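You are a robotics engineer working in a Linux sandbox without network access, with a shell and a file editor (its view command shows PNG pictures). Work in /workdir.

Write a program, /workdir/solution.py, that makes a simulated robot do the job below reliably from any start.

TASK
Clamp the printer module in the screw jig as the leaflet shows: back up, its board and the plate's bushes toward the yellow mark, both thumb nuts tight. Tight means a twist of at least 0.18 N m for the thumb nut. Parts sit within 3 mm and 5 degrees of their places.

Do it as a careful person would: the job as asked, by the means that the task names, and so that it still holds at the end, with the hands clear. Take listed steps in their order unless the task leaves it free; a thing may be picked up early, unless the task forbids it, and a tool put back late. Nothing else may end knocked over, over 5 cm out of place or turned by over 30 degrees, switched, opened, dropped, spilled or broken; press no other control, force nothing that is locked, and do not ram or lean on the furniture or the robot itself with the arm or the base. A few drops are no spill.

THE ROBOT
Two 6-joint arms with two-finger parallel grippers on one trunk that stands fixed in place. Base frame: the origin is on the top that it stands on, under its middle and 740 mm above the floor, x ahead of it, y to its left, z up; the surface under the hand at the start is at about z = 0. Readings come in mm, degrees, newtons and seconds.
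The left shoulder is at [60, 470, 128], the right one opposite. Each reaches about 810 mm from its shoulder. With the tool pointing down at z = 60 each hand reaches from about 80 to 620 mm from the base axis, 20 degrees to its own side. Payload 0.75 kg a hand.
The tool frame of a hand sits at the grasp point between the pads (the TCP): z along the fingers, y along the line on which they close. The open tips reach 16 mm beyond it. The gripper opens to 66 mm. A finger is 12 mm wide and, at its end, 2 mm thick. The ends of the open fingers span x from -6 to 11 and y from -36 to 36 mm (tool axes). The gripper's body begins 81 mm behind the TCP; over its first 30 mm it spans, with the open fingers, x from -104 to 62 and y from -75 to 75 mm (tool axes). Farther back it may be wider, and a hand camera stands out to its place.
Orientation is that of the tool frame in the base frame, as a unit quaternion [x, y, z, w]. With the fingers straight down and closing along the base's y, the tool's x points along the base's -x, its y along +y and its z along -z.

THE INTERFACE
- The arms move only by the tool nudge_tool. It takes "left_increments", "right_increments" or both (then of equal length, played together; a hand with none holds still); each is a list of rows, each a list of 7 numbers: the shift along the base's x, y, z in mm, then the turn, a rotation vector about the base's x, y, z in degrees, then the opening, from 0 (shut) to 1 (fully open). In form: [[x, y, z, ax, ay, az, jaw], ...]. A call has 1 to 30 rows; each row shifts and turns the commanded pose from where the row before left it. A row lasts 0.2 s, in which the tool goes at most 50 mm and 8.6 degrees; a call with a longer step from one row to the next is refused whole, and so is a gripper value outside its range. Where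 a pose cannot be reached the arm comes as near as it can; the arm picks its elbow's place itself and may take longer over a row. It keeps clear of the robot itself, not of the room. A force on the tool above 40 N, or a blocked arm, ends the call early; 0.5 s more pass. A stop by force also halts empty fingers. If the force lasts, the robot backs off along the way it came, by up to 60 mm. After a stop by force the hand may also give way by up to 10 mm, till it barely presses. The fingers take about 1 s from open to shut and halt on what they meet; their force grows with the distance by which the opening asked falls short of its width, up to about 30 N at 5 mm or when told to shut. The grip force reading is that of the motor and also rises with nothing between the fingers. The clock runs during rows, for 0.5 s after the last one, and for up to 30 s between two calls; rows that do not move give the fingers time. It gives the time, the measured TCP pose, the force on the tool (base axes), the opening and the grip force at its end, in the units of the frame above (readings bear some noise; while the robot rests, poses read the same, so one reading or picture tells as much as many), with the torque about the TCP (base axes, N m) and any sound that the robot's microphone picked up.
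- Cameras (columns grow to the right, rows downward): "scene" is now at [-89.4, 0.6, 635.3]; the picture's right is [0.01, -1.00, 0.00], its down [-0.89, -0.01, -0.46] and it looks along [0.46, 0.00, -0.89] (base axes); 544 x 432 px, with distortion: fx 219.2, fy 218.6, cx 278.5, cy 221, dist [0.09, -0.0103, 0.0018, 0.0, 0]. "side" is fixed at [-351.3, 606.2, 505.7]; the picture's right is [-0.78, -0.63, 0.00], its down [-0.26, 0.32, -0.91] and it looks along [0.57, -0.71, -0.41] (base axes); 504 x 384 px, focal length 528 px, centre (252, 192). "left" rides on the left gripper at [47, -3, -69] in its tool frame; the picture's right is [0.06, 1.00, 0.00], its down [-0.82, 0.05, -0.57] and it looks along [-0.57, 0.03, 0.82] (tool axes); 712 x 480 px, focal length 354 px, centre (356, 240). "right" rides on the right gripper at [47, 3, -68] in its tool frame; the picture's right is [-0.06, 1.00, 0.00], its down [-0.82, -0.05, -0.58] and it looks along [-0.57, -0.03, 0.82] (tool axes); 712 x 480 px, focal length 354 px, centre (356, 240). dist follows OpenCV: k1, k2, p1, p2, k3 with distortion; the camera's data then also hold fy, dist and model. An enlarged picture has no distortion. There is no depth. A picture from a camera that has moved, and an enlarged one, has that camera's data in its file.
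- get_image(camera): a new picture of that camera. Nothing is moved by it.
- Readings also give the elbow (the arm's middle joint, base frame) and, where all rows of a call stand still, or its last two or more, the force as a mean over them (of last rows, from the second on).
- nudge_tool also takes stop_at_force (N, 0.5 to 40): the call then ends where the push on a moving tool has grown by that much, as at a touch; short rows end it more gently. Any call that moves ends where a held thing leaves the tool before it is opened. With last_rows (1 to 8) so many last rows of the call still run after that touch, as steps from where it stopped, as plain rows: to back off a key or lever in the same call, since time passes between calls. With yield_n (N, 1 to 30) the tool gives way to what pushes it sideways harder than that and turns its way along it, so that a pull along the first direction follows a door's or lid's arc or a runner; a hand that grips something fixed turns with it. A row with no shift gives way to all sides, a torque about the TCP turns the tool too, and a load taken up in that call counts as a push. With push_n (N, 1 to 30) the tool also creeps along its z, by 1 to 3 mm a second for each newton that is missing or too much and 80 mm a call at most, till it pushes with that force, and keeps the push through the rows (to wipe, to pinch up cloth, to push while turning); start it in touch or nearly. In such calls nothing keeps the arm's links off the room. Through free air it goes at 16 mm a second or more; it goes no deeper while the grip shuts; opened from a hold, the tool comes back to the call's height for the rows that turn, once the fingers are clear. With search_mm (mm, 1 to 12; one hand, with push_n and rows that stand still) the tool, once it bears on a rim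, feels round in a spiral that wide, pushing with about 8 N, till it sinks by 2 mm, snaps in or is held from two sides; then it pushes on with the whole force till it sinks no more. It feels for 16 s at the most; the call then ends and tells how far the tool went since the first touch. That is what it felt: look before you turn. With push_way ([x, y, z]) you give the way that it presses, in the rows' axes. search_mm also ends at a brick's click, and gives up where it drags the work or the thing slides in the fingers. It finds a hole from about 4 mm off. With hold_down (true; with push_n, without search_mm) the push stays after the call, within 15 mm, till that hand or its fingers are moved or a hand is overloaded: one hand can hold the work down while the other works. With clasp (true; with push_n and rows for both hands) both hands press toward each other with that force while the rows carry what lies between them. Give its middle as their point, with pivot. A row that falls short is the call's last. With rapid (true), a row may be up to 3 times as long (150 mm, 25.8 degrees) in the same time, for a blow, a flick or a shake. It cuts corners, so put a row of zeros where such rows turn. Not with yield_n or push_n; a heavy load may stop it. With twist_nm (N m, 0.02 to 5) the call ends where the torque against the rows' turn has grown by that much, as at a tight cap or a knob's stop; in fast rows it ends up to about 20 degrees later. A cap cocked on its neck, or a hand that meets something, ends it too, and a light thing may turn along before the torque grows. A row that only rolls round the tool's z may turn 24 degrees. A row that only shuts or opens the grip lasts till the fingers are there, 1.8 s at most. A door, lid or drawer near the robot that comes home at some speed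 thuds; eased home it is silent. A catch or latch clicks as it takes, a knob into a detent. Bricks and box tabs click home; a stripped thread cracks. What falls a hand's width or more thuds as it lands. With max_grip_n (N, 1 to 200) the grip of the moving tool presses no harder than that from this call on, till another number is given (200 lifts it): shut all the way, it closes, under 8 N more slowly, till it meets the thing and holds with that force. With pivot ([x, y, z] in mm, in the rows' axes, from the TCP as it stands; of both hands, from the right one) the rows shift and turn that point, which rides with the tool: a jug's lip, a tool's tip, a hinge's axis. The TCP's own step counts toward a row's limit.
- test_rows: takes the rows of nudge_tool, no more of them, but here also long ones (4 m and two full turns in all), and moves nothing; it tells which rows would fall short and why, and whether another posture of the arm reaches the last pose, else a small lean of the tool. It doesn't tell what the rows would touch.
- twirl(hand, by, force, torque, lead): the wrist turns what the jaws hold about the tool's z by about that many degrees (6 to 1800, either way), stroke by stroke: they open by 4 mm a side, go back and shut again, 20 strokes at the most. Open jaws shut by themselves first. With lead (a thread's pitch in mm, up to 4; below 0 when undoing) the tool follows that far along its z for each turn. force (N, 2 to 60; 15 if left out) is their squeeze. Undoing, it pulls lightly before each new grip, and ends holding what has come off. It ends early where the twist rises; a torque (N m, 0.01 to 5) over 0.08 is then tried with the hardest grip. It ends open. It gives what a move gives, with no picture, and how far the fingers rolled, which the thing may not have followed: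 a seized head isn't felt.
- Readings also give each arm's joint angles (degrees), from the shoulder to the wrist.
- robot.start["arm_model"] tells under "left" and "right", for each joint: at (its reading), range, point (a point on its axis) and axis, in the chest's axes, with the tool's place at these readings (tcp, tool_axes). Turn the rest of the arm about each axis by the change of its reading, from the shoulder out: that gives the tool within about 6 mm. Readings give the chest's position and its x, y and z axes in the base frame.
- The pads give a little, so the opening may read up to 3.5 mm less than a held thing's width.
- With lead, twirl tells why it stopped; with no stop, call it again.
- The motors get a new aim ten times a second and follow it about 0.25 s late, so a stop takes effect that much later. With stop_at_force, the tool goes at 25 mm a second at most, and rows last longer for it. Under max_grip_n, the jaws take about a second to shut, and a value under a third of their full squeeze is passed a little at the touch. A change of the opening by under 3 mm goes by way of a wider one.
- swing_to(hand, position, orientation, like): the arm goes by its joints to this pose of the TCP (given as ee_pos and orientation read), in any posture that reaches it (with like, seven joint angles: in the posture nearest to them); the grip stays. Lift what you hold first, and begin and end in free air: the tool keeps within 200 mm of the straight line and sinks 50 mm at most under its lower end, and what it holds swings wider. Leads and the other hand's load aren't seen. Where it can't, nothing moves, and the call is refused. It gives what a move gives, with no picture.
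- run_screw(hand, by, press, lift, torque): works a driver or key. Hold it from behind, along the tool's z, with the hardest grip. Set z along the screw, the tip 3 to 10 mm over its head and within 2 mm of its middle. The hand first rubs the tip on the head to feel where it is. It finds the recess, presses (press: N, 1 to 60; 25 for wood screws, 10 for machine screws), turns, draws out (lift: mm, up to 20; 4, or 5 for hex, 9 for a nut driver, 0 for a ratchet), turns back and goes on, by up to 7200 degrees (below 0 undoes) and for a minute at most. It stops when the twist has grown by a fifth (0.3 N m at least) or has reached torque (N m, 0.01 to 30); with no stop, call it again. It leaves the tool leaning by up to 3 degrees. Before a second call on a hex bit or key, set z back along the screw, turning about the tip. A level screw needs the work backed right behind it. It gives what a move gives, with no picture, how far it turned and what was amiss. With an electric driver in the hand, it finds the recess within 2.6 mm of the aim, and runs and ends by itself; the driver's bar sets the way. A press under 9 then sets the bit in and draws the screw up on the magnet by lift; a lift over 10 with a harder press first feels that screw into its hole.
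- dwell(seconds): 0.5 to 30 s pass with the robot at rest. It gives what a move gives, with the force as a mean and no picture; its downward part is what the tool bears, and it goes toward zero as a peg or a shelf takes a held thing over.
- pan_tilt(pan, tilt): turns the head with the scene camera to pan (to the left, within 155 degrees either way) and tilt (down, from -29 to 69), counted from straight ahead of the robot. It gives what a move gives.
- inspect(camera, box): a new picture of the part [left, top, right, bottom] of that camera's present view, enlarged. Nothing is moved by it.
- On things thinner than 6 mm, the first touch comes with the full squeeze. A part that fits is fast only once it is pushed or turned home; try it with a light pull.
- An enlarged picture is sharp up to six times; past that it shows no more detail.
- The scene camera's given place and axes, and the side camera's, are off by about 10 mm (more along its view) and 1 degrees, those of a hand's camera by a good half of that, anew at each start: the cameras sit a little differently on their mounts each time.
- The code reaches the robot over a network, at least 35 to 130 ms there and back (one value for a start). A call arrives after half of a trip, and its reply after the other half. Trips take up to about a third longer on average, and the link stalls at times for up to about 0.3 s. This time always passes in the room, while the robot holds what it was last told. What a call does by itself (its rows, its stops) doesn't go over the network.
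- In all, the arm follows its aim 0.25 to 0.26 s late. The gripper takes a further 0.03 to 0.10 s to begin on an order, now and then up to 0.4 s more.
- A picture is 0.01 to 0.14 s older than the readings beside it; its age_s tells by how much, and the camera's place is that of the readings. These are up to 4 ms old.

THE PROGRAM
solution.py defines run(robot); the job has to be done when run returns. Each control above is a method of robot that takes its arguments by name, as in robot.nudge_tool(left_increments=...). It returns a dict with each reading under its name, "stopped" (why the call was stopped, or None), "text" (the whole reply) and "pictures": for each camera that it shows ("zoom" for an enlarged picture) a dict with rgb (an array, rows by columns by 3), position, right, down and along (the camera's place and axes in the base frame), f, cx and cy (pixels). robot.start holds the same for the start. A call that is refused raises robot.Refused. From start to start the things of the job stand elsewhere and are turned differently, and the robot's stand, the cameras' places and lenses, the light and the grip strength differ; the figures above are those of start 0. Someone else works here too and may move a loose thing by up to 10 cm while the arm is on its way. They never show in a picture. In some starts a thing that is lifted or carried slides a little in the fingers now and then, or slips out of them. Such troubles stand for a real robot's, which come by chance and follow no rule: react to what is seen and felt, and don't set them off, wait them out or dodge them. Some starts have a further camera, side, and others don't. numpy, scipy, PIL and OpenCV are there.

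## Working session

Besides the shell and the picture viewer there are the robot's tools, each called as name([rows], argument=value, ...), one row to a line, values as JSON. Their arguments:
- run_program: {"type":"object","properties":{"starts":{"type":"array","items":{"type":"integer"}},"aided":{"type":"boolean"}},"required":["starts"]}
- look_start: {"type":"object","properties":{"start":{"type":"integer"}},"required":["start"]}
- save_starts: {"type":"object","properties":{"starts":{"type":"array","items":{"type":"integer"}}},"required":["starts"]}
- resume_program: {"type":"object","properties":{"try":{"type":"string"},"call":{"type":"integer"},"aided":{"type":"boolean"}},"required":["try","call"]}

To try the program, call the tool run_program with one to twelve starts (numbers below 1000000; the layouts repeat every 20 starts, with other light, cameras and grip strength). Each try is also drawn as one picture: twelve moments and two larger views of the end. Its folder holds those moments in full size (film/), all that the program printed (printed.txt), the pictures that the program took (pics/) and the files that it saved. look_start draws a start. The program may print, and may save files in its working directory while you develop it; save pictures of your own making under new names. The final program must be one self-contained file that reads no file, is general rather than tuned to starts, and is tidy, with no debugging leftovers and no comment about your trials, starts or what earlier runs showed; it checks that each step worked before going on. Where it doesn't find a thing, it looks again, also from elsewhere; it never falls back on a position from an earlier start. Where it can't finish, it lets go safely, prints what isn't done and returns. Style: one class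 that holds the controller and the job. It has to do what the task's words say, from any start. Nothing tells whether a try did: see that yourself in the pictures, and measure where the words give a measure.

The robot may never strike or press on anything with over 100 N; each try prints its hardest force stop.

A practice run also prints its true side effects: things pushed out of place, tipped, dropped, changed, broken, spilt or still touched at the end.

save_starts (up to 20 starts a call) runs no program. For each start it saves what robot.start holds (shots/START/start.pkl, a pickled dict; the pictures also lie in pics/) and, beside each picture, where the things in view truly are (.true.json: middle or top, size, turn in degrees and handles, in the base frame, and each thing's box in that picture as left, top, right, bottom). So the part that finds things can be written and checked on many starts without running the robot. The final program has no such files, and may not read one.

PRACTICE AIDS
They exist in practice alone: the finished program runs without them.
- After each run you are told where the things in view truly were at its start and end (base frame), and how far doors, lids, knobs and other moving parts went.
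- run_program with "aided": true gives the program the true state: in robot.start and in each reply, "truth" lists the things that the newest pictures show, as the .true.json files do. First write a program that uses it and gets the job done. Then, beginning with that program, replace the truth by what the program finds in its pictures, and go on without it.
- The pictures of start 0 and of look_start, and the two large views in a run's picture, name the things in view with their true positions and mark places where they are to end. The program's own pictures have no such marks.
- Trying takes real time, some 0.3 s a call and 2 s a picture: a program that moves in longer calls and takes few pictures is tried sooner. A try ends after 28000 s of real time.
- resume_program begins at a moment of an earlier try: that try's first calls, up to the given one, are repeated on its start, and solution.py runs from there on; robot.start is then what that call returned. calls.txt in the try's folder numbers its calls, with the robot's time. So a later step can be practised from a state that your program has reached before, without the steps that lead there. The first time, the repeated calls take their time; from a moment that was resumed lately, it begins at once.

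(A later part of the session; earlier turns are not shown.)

```bash
cd /workdir && ls && wc -l src/*.py && cat src/a_vis.py
```

```text
build.sh
final.py
pics
runs
shots
solution.py
src
src_013
src_016
src_017
start0
w
   365 src/a_vis.py
     2 src/aim.py
   152 src/b_things.py
   853 src/c_job.py
     8 src/state.py
    18 src/x1.py
    51 src/x2.py
    63 src/x3.py
    14 src/x4.py
   164 src/z_dev.py
  1690 total
"""Clamps the printer module in the screw jig: nest, module, guide plate, two thumb nuts."""
from contextlib import suppress
from types import SimpleNamespace

import cv2
import numpy as np
from scipy.spatial import ConvexHull
from scipy.spatial.transform import Rotation


# ---------------------------------------------------------------- poses (4 x 4, mm and radians)

def pose(shift=(0, 0, 0), turn=(0, 0, 0)):
    """A pose from a shift and a rotation vector."""
    t = np.eye(4)
    t[:3, :3] = cv2.Rodrigues(np.array(turn, float))[0]
    t[:3, 3] = shift
    return t


def level(x, y, z, yaw=0.0):
    """An upright pose, turned by yaw degrees."""
    return pose((x, y, z), (0, 0, np.radians(yaw)))


def inv(t):
    out = np.eye(4)
    out[:3, :3] = t[:3, :3].T
    out[:3, 3] = -t[:3, :3].T @ t[:3, 3]
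    return out


def twist(t):
    """The shift and the rotation vector of a pose."""
    return np.r_[t[:3, 3], Rotation.from_matrix(t[:3, :3]).as_rotvec()]


def apply(t, points):
    return np.asarray(points, float) @ t[:3, :3].T + t[:3, 3]


def adjoint(t):
    """Carries a small motion from the frame t into the frame that t is given in."""
    out = np.zeros((6, 6))
    out[:3, :3] = out[3:, 3:] = t[:3, :3]
    out[:3, 3:] = np.cross(t[:3, 3], t[:3, :3].T).T
    return out


def spread(mm, degrees):
    """A covariance of a pose from standard deviations, one or three each."""
    return np.diag(np.r_[np.broadcast_to(mm, 3), np.radians(np.broadcast_to(degrees, 3))] ** 2)


# ---------------------------------------------------------------- shapes, made of convex bodies

COLOURS = {"mat": (55, 130, 140), "steel": (185, 190, 195), "brown": (165, 112, 68), "red": (200, 65, 58),
           "yellow": (215, 185, 45), "black": (42, 44, 48), "white": (230, 232, 232), "bore": (105, 80, 15),
           "grey": (105, 110, 114), "brass": (215, 185, 45), "mixed": (0, 0, 0)}
MAT, MIXED = 0, len(COLOURS) - 1


def tint(rgb):
    """Colour as warmth, greenness and lightness, which change little with the light."""
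    rgb = np.asarray(rgb, np.float32)
    r, g, b = rgb[..., 0], rgb[..., 1], rgb[..., 2]
    total = r + g + b + 45
    return np.stack([(r - b) / total, (g - (r + b) / 2) / total, 0.22 * np.log(total)], -1)


TINTS = tint(list(COLOURS.values()))


def box(colour, xs, ys, zs, bevel=0.0, holes=()):
    """A block, with a bevel round its top and upright holes (x, y, radius)."""
    rings = [(0, zs[0]), (0, zs[1] - bevel), (bevel, zs[1])]
    return colour, [(x, y, z) for b, z in rings for x in (min(xs) + b, max(xs) - b)
                    for y in (min(ys) + b, max(ys) - b)], holes


def disc(colour, x, y, radius, zs, bevel=0.0, holes=(), sides=24):
    angles = np.arange(sides) * 2 * np.pi / sides
    rings = [(radius, zs[0]), (radius, zs[1] - bevel), (radius - bevel, zs[1])]
    k = 2 / (1 + np.cos(np.pi / sides))
    return colour, [(x + k * r * np.cos(a), y + k * r * np.sin(a), z) for r, z in rings for a in angles], holes


def bar(colour, xs, profile):
    """A prism along x, from the corners (y, z) of its profile."""
    return colour, [(x, y, z) for x in xs for y, z in profile], ()


def arc(y, z, radius, degrees):
    return [(y + radius * np.cos(a), z + radius * np.sin(a)) for a in np.radians(degrees)]


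def shape(*bodies):
    """The planes, edges and rims of convex bodies, each given as colour, corners and holes."""
    planes, edges, rims = [], [], []
    for n, (_, corners, holes) in enumerate(bodies):
        hull = ConvexHull(np.unique(np.round(corners, 6), axis=0))
        faces = hull.equations
        planes.append(faces[np.unique(faces.round(3), axis=0, return_index=True)[1]])
        for i, (triangle, beside) in enumerate(zip(hull.simplices, hull.neighbors)):
            for k, j in enumerate(beside):
                if i < j and faces[i, :3] @ faces[j, :3] < 0.99999:
                    edges.append(np.r_[hull.points[np.delete(triangle, k)].ravel(), faces[i, :3], faces[j, :3], n])
        for x, y, radius in holes:
            for z in (hull.min_bound[2], hull.max_bound[2]):
                for a in np.arange(32) * np.pi / 16:
                    c, s = np.cos(a), np.sin(a)
                    rims.append((x + radius * c, y + radius * s, z, -s, c, 0, n, radius * np.pi / 16))
    return SimpleNamespace(planes=planes, edges=np.array(edges), rims=np.reshape(rims, (-1, 8)),
                           colours=np.array([list(COLOURS).index(body[0]) for body in bodies]),
                           corners=np.vstack([body[1] for body in bodies]), holes=[body[2] for body in bodies])


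def cast(model, at, rays):
    """Depth and colour of what rays from the camera meet first on a shape that is at this pose."""
    eye, rays = inv(at)[:3, 3], np.float32(at[:3, :3].T @ rays.T)
    nearness, colour = np.full(rays.shape[1], 1e-9, np.float32), np.full(rays.shape[1], MAT)
    for planes, own, holes in zip(model.planes, model.colours, model.holes):
        gaps = planes[:, :3] @ eye + planes[:, 3] + 1e-9
        crossing = np.float32(planes[:, :3] / -gaps[:, None]) @ rays
        enter, leave = crossing[gaps > 0].min(0, initial=1), crossing[gaps < 0].max(0, initial=1e-9)
        hit = (enter > leave) & (enter > nearness)
        for x, y, radius in holes:
            ends = [np.hypot(*((eye[:2] - (x, y))[:, None] + rays[:2, hit] / end[hit])) for end in (enter, leave)]
            hit[hit] = np.maximum(*ends) > radius
        nearness[hit], colour[hit] = enter[hit], own
    return 1 / nearness, colour


# ---------------------------------------------------------------- pictures

def prepare(picture):
    """A picture without distortion, with its tints and the camera's pose as given."""
    rgb, f, centre = np.asarray(picture["rgb"]), picture["f"], np.array([picture["cx"], picture["cy"]], float)
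    if picture.get("dist") is not None:
        lens = np.array([[f, 0, centre[0] - 0.5], [0, picture.get("fy", f), centre[1] - 0.5], [0, 0, 1]])
        ideal = lens.copy()
        ideal[1, 1] = f
        rgb = cv2.undistort(rgb, lens, np.array(picture["dist"], float), None, ideal)
    given = np.eye(4)
    given[:3, :3] = Rotation.from_matrix(np.c_[picture["right"], picture["down"], picture["along"]]).as_matrix()
    given[:3, 3] = picture["position"]
    smooth = cv2.GaussianBlur(rgb.astype(np.float32), (0, 0), 0.6)
    return SimpleNamespace(rgb=smooth, tints=tint(smooth), f=f, centre=centre - 0.5, given=given,
                           size=np.array(rgb.shape[1::-1]))


def project(view, points):
    return view.centre + view.f * points[..., :2] / np.maximum(points[..., 2:], 1.0)


def rays_of(view, pixels):
    return np.c_[(pixels - view.centre) / view.f, np.ones(len(pixels))]


def sample(image, pixels):
    pixels = pixels.astype(np.float32)
    return cv2.remap(image, pixels[..., 0], pixels[..., 1], cv2.INTER_LINEAR, borderMode=cv2.BORDER_REPLICATE)


def outline(view, model, at, others=(), step=4.0):
    """Points of a shape, in its own frame, where the view must show a border between two colours."""
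    eye = inv(at)[:3, 3]
    e = model.edges
    e = e[np.sum((e[:, :3] - eye) * e[:, 6:9], 1) * np.sum((e[:, :3] - eye) * e[:, 9:12], 1) < 0]
    run = e[:, 3:6] - e[:, :3]
    length = np.linalg.norm(run, axis=1)
    pitch = step * max(apply(at, model.corners)[:, 2].mean(), 40) / view.f
    marks = np.arange(pitch / 2, length.sum(), pitch)
    k = np.searchsorted(np.cumsum(length), marks)
    rims = model.rims[::max(1, int(pitch / model.rims[0, 7]))] if len(model.rims) else model.rims
    points = np.r_[e[k, 3:6] - run[k] * ((np.cumsum(length)[k] - marks) / length[k])[:, None], rims[:, :3]]
    along = np.r_[run[k] / length[k, None], rims[:, 3:6]]
    own = model.colours[np.r_[e[k, 12], rims[:, 6]].astype(int)]

    seen = apply(at, points)
    pixels = project(view, seen)
    keep = (seen[:, 2] > 15) & np.all((pixels > 4) & (pixels < view.size - 5), 1) & (own != MIXED)
    points, along, own, seen, pixels = points[keep], along[keep], own[keep], seen[keep], pixels[keep]
    normals = (project(view, apply(at, points + 0.05 * along)) - pixels)[:, ::-1] * (1, -1)
    normals /= np.linalg.norm(normals, axis=1)[:, None] + 1e-12

    rays = rays_of(view, (pixels[:, None] + normals[:, None] * np.c_[[-2.5, -0.4, 0.4, 2.5]]).reshape(-1, 2))
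    depth, colour = cast(model, at, rays)
    mine = colour != MAT
    for other, there in others:
        d, c = cast(other, there, rays)
        mine &= d >= depth
        colour, depth = np.where(d < depth, c, colour), np.minimum(d, depth)
    colour, depth, mine = colour.reshape(-1, 4), depth.reshape(-1, 4), mine.reshape(-1, 4)
    flip = colour[:, 1] != own
    for table in (colour, depth, mine):
        table[flip] = table[flip, ::-1]
    normals[flip] *= -1
    keep = ((colour[:, 0] == own) & (colour[:, 1] == own) & mine[:, 1] & (colour[:, 2] == colour[:, 3])
            & (colour[:, 2] != own) & (colour[:, 2] != MIXED) & (depth[:, 2] > seen[:, 2] - 2)
            & (depth[:, 1] > seen[:, 2] - 8))
    change = TINTS[colour[keep, 2]] - TINTS[own[keep]]
    return SimpleNamespace(points=points[keep], normals=normals[keep], inside=own[keep], outside=colour[keep, 2],
                           change=change / np.sum(change ** 2, 1)[:, None])


def borders(view, line, at, reach):
    """Where the picture shows each point's border, within reach pixels, and whether it shows one."""
    pixels = project(view, apply(at, line.points))
    half = int(2 * reach) + 8
    offsets = np.arange(-half, half + 1) / 2
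    spots = pixels[:, None] + line.normals[:, None] * offsets[:, None]
    sideways = line.normals[:, None, ::-1] * (1, -1)
    rgb = sum(sample(view.rgb, spots + k * sideways) for k in (-1, 0, 1)) / 3
    profile = np.sum(tint(rgb) * line.change[:, None], 2)
    rise = profile[:, 8:] - profile[:, :-8]
    sharp = np.linalg.norm(rgb[:, 2:] - rgb[:, :-2], axis=2)
    before, peak, after = sharp[:, 2:-4], sharp[:, 3:-3], sharp[:, 4:-2]
    offsets = offsets[4:-4]
    score = np.clip(rise, 0, 0.7) * np.sqrt(peak) * np.exp(-0.5 * (offsets / reach) ** 2)
    score *= (peak >= before) & (peak > after) & (rise > 0.15) & (peak > 4)
    rows, best = np.arange(len(pixels)), score.argmax(1)
    a, b, c = before[rows, best], peak[rows, best], after[rows, best]
    shift = offsets[best] + 0.25 * (a - c) / np.minimum(a - 2 * b + c, -1e-6)
    found = score[rows, best] > 0
    return pixels + line.normals * np.where(found, shift, 0)[:, None], found


def fit(view, model, guess, doubt, others=(), reach=12, start=None):
    """The pose of a shape in the camera's frame that fits the picture's borders, with its information.

    doubt is the covariance of guess in the shape's frame; others are shapes and poses that may hide it."""
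    at, prior = guess if start is None else start, np.linalg.inv(doubt)
    result = SimpleNamespace(at=at, support=0.0, count=0)
    for span in [r for r in (24, 12, 6) if r <= reach] + [4, 2.5]:
        line = outline(view, model, at, others, step=6.0 if span > 4 else 4.0)
        if len(line.points) < 8:
            return result
        target, found = borders(view, line, at, span)
        for scale in (span / 2, span / 3, span / 5, span / 6):
            seen = apply(at, line.points)
            miss = np.sum((target - project(view, seen)) * line.normals, 1)
            pull = np.c_[line.normals, -np.sum(line.normals * seen[:, :2], 1) / seen[:, 2]]
            pull = pull * (view.f / seen[:, 2:]) @ at[:3, :3]
            slope = np.c_[pull, np.cross(line.points, pull)]
            weight = found / (1 + (miss / scale) ** 2) ** 2 / (3 * scale) ** 2
            info = slope.T * weight @ slope
            step = np.linalg.solve(info + prior, slope.T @ (weight * miss) - prior @ twist(inv(guess) @ at))
            at = at @ pose(step[:3], step[3:])
    good = found & (np.abs(miss) < 1.5)
    share, worth = np.minimum(1, 30 / np.bincount(line.inside)[line.inside]), min(1, 80 / len(good))
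    return SimpleNamespace(at=at, info=worth * info, pull=worth * (info + prior) @ twist(inv(guess) @ at),
                           support=np.average(good, weights=share), count=int(good.sum()))


def rough(view, model, guess, doubt, others=()):
    """The pose, among many drawn from the doubt about guess, that brings the outline nearest to its borders."""
    chance, best, cloud = np.random.default_rng(0), np.zeros(6), 2 * doubt
    for _ in range(4):
        line = outline(view, model, guess @ pose(best[:3], best[3:]), others, step=9.0)
        if len(line.points) < 8:
            break
        draws = np.r_[[best], chance.multivariate_normal(best, cloud, 700)]
        moved = line.points @ Rotation.from_rotvec(draws[:, 3:]).as_matrix().transpose(0, 2, 1) + draws[:, None, :3]
        pixels = project(view, apply(guess, moved))
        scatter = np.median(np.linalg.norm(pixels - pixels[0], axis=2))
        if scatter < 3:
            break
        gap = np.clip(scatter / 4, 2, 14)
        blurred = cv2.GaussianBlur(view.tints, (0, 0), gap / 2)
        rise = sample(blurred, pixels + gap * line.normals) - sample(blurred, pixels - gap * line.normals)
        order = np.argsort(-np.clip(np.sum(rise * line.change, 2), -0.3, 0.8).mean(1))
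        best, cloud = draws[order[0]], np.cov(draws[order[:25]].T) + 0.03 * cloud
    return guess @ pose(best[:3], best[3:])


def stud_top(view, at, middle):
    """Like a fit, for the flat top of a bright stud: an even disc, bordered all round, near this point of a shape."""
    steps, angles = np.arange(-5, 5.1, 0.2), np.arange(24) * np.pi / 12
    shifts = np.array([(x, y, 0) for x in steps for y in steps if np.hypot(x, y) < 5])
    ring = np.c_[np.cos(angles), np.sin(angles), 0 * angles]
    core, inside, outside = [sample(view.rgb, project(view, apply(at, middle + shifts[:, None] + radius * ring)))
                             for radius in (0.6, 1.4, 2.4)]
    uneven = np.linalg.norm(inside - core.mean(1, keepdims=True), axis=2).mean(1)
    score = np.log(np.linalg.norm(outside - inside, axis=2) + 1).mean(1) - np.log(uneven + 10)
    best, ray = shifts[score.argmax()], middle - inv(at)[:3, 3]
    rival = score[np.linalg.norm(shifts - best, axis=1) > 1.5].max()
    slope = np.c_[np.eye(2), -ray[:2] / ray[2]] @ adjoint(pose(-middle))[:3]
    return SimpleNamespace(info=slope.T @ slope / 0.2 ** 2, pull=slope.T @ best[:2] / 0.2 ** 2,
                           good=score.max() > max(rival + 0.15, 0.9))


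def colours_in(rgb, shown=True):
    """For each colour, where a picture shows it."""
    hue, strength, light = cv2.split(cv2.cvtColor(rgb, cv2.COLOR_RGB2HSV))
    mat = shown & (hue > 150) & (hue < 215) & (strength > 0.12)
    usual = np.median(light[mat]) if mat.any() else 128
    masks = {"mat": mat & ((strength > 0.4) | (light > 0.9 * usual)),
             "white": (strength < 0.25) & (light > 0.9 * usual),
             "black": (strength < 0.45) & (light < 0.9 * usual),
             "red": ((hue > 340) | (hue < 14)) & (strength > 0.3),
             "brown": (hue > 14) & (hue < 42) & (strength > 0.2),
             "yellow": (hue > 42) & (hue < 90) & (strength > 0.2) & (light > 0.6 * usual)}
    glare = (hue > 35) & (hue < 150) & (strength > 0.03) & (light > 1.1 * usual)
    masks["brass"] = masks["yellow"] | glare
    return {colour: (mask & shown).astype(np.float32) for colour, mask in masks.items()}


def matches(view, camera, model, spot, attitudes, floor):
    """For each attitude, the pose near the spot in which a shape's colours cover the view's best; the best first."""
    middle = (model.corners.min(0) + model.corners.max(0)) / 2
    radius = np.linalg.norm(model.corners - middle, axis=1).max()
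    seen, half = apply(inv(camera), spot), 30 + int(30 * min(1, 50 / radius))
    cell = view.f * radius / seen[2] / 29
    grid = project(view, seen) + cell * np.dstack(np.mgrid[-half:half + 1, -half:half + 1][::-1])
    masks = {colour: sample(cv2.GaussianBlur(mask, (0, 0), cell / 3), grid)
             for colour, mask in colours_in(view.rgb).items()}
    masks["steel"], masks["mixed"] = masks["white"], (1 - masks["mat"]) / 2
    merits = {n: 1.5 * masks.get(colour, masks["mixed"]) - 0.5 * masks["mat"] - 0.5
              for n, colour in enumerate(COLOURS) if n in model.colours}

    def stand(attitude, pixel):
        ray = camera[:3, :3] @ rays_of(view, pixel[None])[0]
        height = floor + model.corners[:, 2].min() - apply(attitude, model.corners - middle)[:, 2].min()
        return pose(camera[:3, 3] + ray * (height - camera[2, 3]) / ray[2]) @ attitude @ pose(-middle)

    rays, found = rays_of(view, grid[half - 30:half + 31, half - 30:half + 31].reshape(-1, 2)), []
    for attitude in attitudes:
        stencil = cast(model, inv(camera) @ stand(attitude, grid[half, half]), rays)[1].reshape(61, 61)
        score = sum(cv2.matchTemplate(merit, np.float32(stencil == n), cv2.TM_CCORR) for n, merit in merits.items())
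        _, best, _, (column, row) = cv2.minMaxLoc(score)
        found.append((best, stand(attitude, grid[row + 30, column + 30])))
    return [at for best, at in sorted(found, key=lambda entry: -entry[0]) if best > 0]


GRID = 3.0
TABLE = np.stack(np.meshgrid(np.arange(-60, 660, GRID), np.arange(-600, 600, GRID), indexing="ij"), -1)


def table_colours(view, camera):
    """For each colour, the points of the table's grid where the view shows it."""
    seen = apply(inv(camera), np.dstack([TABLE, np.full(TABLE.shape[:2], 10.0)]))
    pixels = project(view, seen)
    return colours_in(sample(view.rgb, pixels),
                      (seen[..., 2] > 20) & np.all((pixels > 0) & (pixels < view.size - 1), 2))


def patches(masks, colour, size, front=False):
    """Middles and turns of patches of this colour and size with mat round them, or in front, the likeliest first."""
    apart = (masks["mat"] + 1 - masks[colour]) / 2
    half = int(np.hypot(*size) / 2 / GRID) + 7
    offsets = GRID * np.dstack(np.mgrid[-half:half + 1, -half:half + 1])
    turns, scores = np.arange(-30, 31, 2) if front else np.arange(-90, 90, 6) if size[0] != size[1] else [0], []
    for turn in turns:
        local = offsets @ level(0, 0, 0, turn)[:2, :2]
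        beyond = np.max(np.abs(local) - np.array(size) / 2, 2)
        core, ring = beyond < 0, (beyond > 7) & (beyond < 19) & ((local[..., 0] < -size[0] / 2) | (not front))
        scores.append(cv2.filter2D(masks[colour], -1, core / core.sum(), borderType=cv2.BORDER_CONSTANT)
                      * cv2.filter2D(apart, -1, ring / ring.sum(), borderType=cv2.BORDER_CONSTANT) ** 2)
    score, found = np.max(scores, 0), []
    while len(found) < 4 and score.max() > 0.15:
        cell = np.unravel_index(score.argmax(), score.shape)
        found.append((*TABLE[cell], turns[np.argmax([s[cell] for s in scores])]))
        score[np.linalg.norm(TABLE - TABLE[cell], axis=2) < size[0]] = 0
    return found
```

```bash
cd /workdir && cat src/b_things.py
```

```text
# ---------------------------------------------------------------- the things (z up from the foot, y toward the mark)

SIDES = (-1, 1)
STUD, BED, POST_TOP, STUD_TOP = 58.0, 12.0, 49.5, 62.0

JIG = shape(
    box("steel", (-89.4, 89.4), (-59.45, 59.45), (11.3, 11.5)),
    box("yellow", (-65.1, 65.1), (44.4, 57.5), (12.7, 12.8)),
    box("mixed", (-65.1, 65.1), (57.5, 60), (11, 12.8)),
    *[("grey", [(80 * s + 4.5 * np.sin(a), 50 * r + 4.5 * np.cos(a), z) for a in np.arange(6) * np.pi / 3
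                for z in (BED, 14.3)], ()) for s in SIDES for r in SIDES],
    *[disc("grey", STUD * s, 0, 6.05, (BED, 44)) for s in SIDES],
    *[disc("mixed", STUD * s, 0, radius, zs, sides=12) for s in SIDES
      for radius, zs in ((6.05, (44, POST_TOP)), (3, (POST_TOP, STUD_TOP)))])

NEST = shape(
    box("brown", (-70, 70), (-34.85, 34.85), (0, 4.5), holes=[(STUD * s, 0, 6.9) for s in SIDES]),
    *[box("brown", (37.5 * s, 49.8 * s), (-34.85, 34.85), (4.5, 20.3), 1.7) for s in SIDES],
    *[box("brown", (24 * s, 39.5 * s), (31.2 * r, 34.85 * r), (4.5, 20.3), 1.5) for s in SIDES for r in SIDES])

CHEEK = [(-20, 2), (-27.7, 7.3), (-27.9, 15.9), (-21.7, 27.1), (-13, 32), (10.9, 32), (12.8, 25), (14, 2)]
MODULE = shape(
    bar("black", (-31, 31), arc(-5.9, 10.5, 21.7, range(40, 191, 10))),
    *[bar("black", (31 * s, 32.9 * s), CHEEK) for s in SIDES],
    box("black", (-28.4, 31.1), (12, 29.1), (4, 22.6)),
    box("black", (-35.9, -31.2), (16.1, 25.9), (9, 19.1)),
    box("steel", (-28.8, 28.8), (13.7, 15.7), (23.3, 23.8)),
    box("steel", (30.6, 34.3), (16.5, 27.3), (20.7, 23.4)),
    *[disc("yellow", 21 * s, 22.5, 2.2, (22.7, 22.8), sides=16) for s in SIDES],
    bar("yellow", (-35.8, -35.5), arc(-4, 15.1, 10, range(0, 360, 20))),
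    box("white", (8, 13.9), (19.6, 26), (22.8, 25.3)),
    box("white", (-13.4, -10), (20, 22.2), (23.6, 23.9)),
    box("white", (14.1, 19.9), (31, 34), (26.5, 30.9)),
    bar("brown", (-8.2, 2.1), [(28.5, 14), (33.1, 23.8), (34.4, 30.1)]),
    *[box("mixed", *sizes) for sizes in (
        ((-35.4, 35.5), (-20, 29), (0, 8.5)), ((-33, 33), (-27.5, -18), (0, 6)), ((-35, 35.5), (-20, 11), (8, 19)),
        ((-30.5, 30.5), (9.5, 13), (22, 26)), ((-31.2, -28.4), (12, 28.2), (4, 22.3)),
        ((31.1, 36), (16, 27), (8, 18)), ((11, 17), (28.5, 33), (19, 27)))])

PLATE = shape(
    box("red", (-70, 70), (-16, 31), (0, 6.1), holes=[(STUD * s, 0, 3.5) for s in SIDES]),
    box("black", (-15.6, 15.6), (-6.6, 6.6), (6.1, 22), 1.2),
    *[disc("steel", 21 * s, 22.55, 4.85, (6.1, 10)) for s in SIDES])

NUT = shape(disc("brass", 0, 0, 13.9, (5.5, 16), 0.3, sides=32), disc("bore", 0, 0, 3, (16, 16.1)),
            disc("mixed", 0, 0, 7, (0, 5.5), sides=12))

LEAFLET = shape(("white", [(x, y, z) for x, z in ((-10, 0), (115, 270), (190, 0)) for y in (-220, 220)], ()))
ROBOT = shape(("black", [(x - 0.15 * z, y, z) for x, y, z in disc("black", 0, 0, 48, (0, 600), sides=12)[1]], ()),
              *[disc("black", 60, 470 * s, 105, (0, 130), sides=12) for s in SIDES])

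DOWN = pose(turn=(0, np.pi, 0))
TIP = np.array([3.4, 0, 16])


def fingers(width):
    """The fingers in the tool's frame at this opening."""
    wedge = ([(x, y, 16) for x in (-1.5, 8.4) for y in (-0.1, 1.67)]
             + [(x, y, -30) for x in (-18.2, 17.4) for y in (4.55, 22.4)])
    root = [(x, y, -24) for x in (-17, 17) for y in (3, 21)] + [(x, y, -55) for x in (-28, 30) for y in (6, 34)]
    return shape(*[(colour, [(x, s * (width / 2 + y), z) for x, y, z in corners], ())
                   for s in SIDES for colour, corners in (("black", wedge), ("mixed", root))])


def hand_points(width):
    """Points on the outside of the hand, in the tool's frame, at this opening."""
    tips = [(TIP[0] + x * (5 + 0.28 * up) - 0.08 * up, s * (width / 2 + y), 16 - up) for up in range(0, 71, 7)
            for x in (-1, 0, 1) for y in (0.1 * up, 1.7 + 0.45 * up) for s in SIDES]
    body = [(x, y, z) for x in (-104, -60, -20, 20, 62) for y in (-75, -35, 0, 35, 75) for z in (-81, -135)
            if abs(y) < 40 or abs(x) < 30]
    return np.array(tips + body + [(60, 0, -55), (0, 0, -240)])


def gap_to(model, points):
    """About how far the nearest of these points, in a shape's frame, is from it."""
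    return min((planes[:, :3] @ points.T + planes[:, 3:]).max(0).min() for planes in model.planes)


def grasps(tips, turns, leans):
    """Poses of the tool on a thing, each with its cost: tips at a point, turned, leaning about the closing line."""
    return [(level(*tip, turn) @ DOWN @ pose(turn=(0, np.radians(lean), 0)) @ pose(-TIP), abs(lean) / 10)
            for tip in tips for turn in turns for lean in leans]


# colour and size: its patch in a picture from above; width and opening: of the fingers on it and on the way to it;
# grasps: for putting it in place; lifts: further ones, for only moving it; slant: of the fingers' way down to it;
# places: in the jig; entry: how far above its place it first may touch.
KINDS = {
    "jig": SimpleNamespace(model=JIG, colour="white", size=(180, 120)),
    "nest": SimpleNamespace(
        model=NEST, colour="brown", size=(140, 70), width=11.5, opening=32, slant=0,
        lifts=grasps([(43.7 * s, 0, 9) for s in SIDES], (90, -90), (0, 15, -15, 28, -28)),
        grasps=[grasp for s in SIDES for r in SIDES for lean in (0, 6, 12)
                for grasp in grasps([(43.7 * s, (18.2 - lean / 3) * r, 10)], [90 * r], [lean])],
        places=[level(0, 0, BED), level(0, 0, BED, 180)], entry=POST_TOP - BED),
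    "module": SimpleNamespace(
        model=MODULE, colour="black", size=(64, 64), width=58, opening=66, slant=0.17, lifts=[],
        grasps=grasps([(0, 2.3, 9)], (0, 180), (0, 10, -10, 20, -20, 28, -28)),
        places=[level(0, 0, BED + 4.5)], entry=16),
    "plate": SimpleNamespace(
        model=PLATE, colour="red", size=(140, 47), width=30.5, opening=52, slant=0, lifts=[],
        grasps=grasps([(0, 0, 10)], (90, -90), (0, 10, -10, 20, -20)),
        places=[level(0, 0, POST_TOP)], entry=STUD_TOP - POST_TOP),
    "nut": SimpleNamespace(
        model=NUT, colour="brass", size=(26, 26), width=27, opening=48, slant=0,
        lifts=grasps([(0, 0, 6)], range(0, 360, 30), (15, -15, 28, -28)),
        grasps=[(level(0, 0, 20, turn) @ DOWN, 0) for turn in range(0, 360, 30)],
        places=[level(STUD * s, 0, POST_TOP + 6) for s in SIDES], entry=STUD_TOP - POST_TOP - 6),
}

UPRIGHT = [level(0, 0, 0, yaw) for yaw in range(0, 360, 10)]
TUMBLED = [level(0, 0, 0, yaw) @ pose(turn=np.radians(tilt) * np.array([np.cos(a), np.sin(a), 0]))
           for tilt in (0, 15, 35, 60, 90, 135, 180) for a in np.arange(8 if tilt % 180 else 1) * np.pi / 4
           for yaw in range(0, 360, 15)]


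# ---------------------------------------------------------------- the arm's joints

JOINTS = [0, 1, 3, 4, 5, 6]


def chain(arm, angles):
    """The tool's pose at these joint angles, and how it moves in its own frame with each joint."""
    at, slope = np.eye(4), np.zeros((6, 6))
    for j, (point, axis) in enumerate(zip(arm.points, arm.axes)):
        slope[:3, j], slope[3:, j] = at[:3, :3] @ point + at[:3, 3], at[:3, :3] @ axis
        turn = pose(turn=axis * (angles[j] - arm.rest[j]))
        turn[:3, 3] = point - turn[:3, :3] @ point
        at = at @ turn
    at = at @ arm.tool
    slope[:3] = np.cross(slope[3:].T, at[:3, 3] - slope[:3].T).T
    return at, np.r_[at[:3, :3].T @ slope[:3], at[:3, :3].T @ slope[3:]]


def solve(arm, target, angles):
    """Joint angles near these that bring the tool to the target, or None if there are none."""
    for _ in range(25):
        at, slope = chain(arm, angles)
        miss = twist(inv(at) @ target)
        if np.abs(miss).max() < 1e-5:
            return (angles + np.pi) % (2 * np.pi) - np.pi
        step = np.linalg.lstsq(slope, miss, rcond=None)[0]
        angles = angles + step / max(1, np.abs(step[:5]).max() / 0.4)
        angles[2] = max(angles[2], 0.25)
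    return None


def raised(at, up, across=(0, 0)):
    """A pose after a shift along the base's axes."""
    return pose((*across, up)) @ at
```

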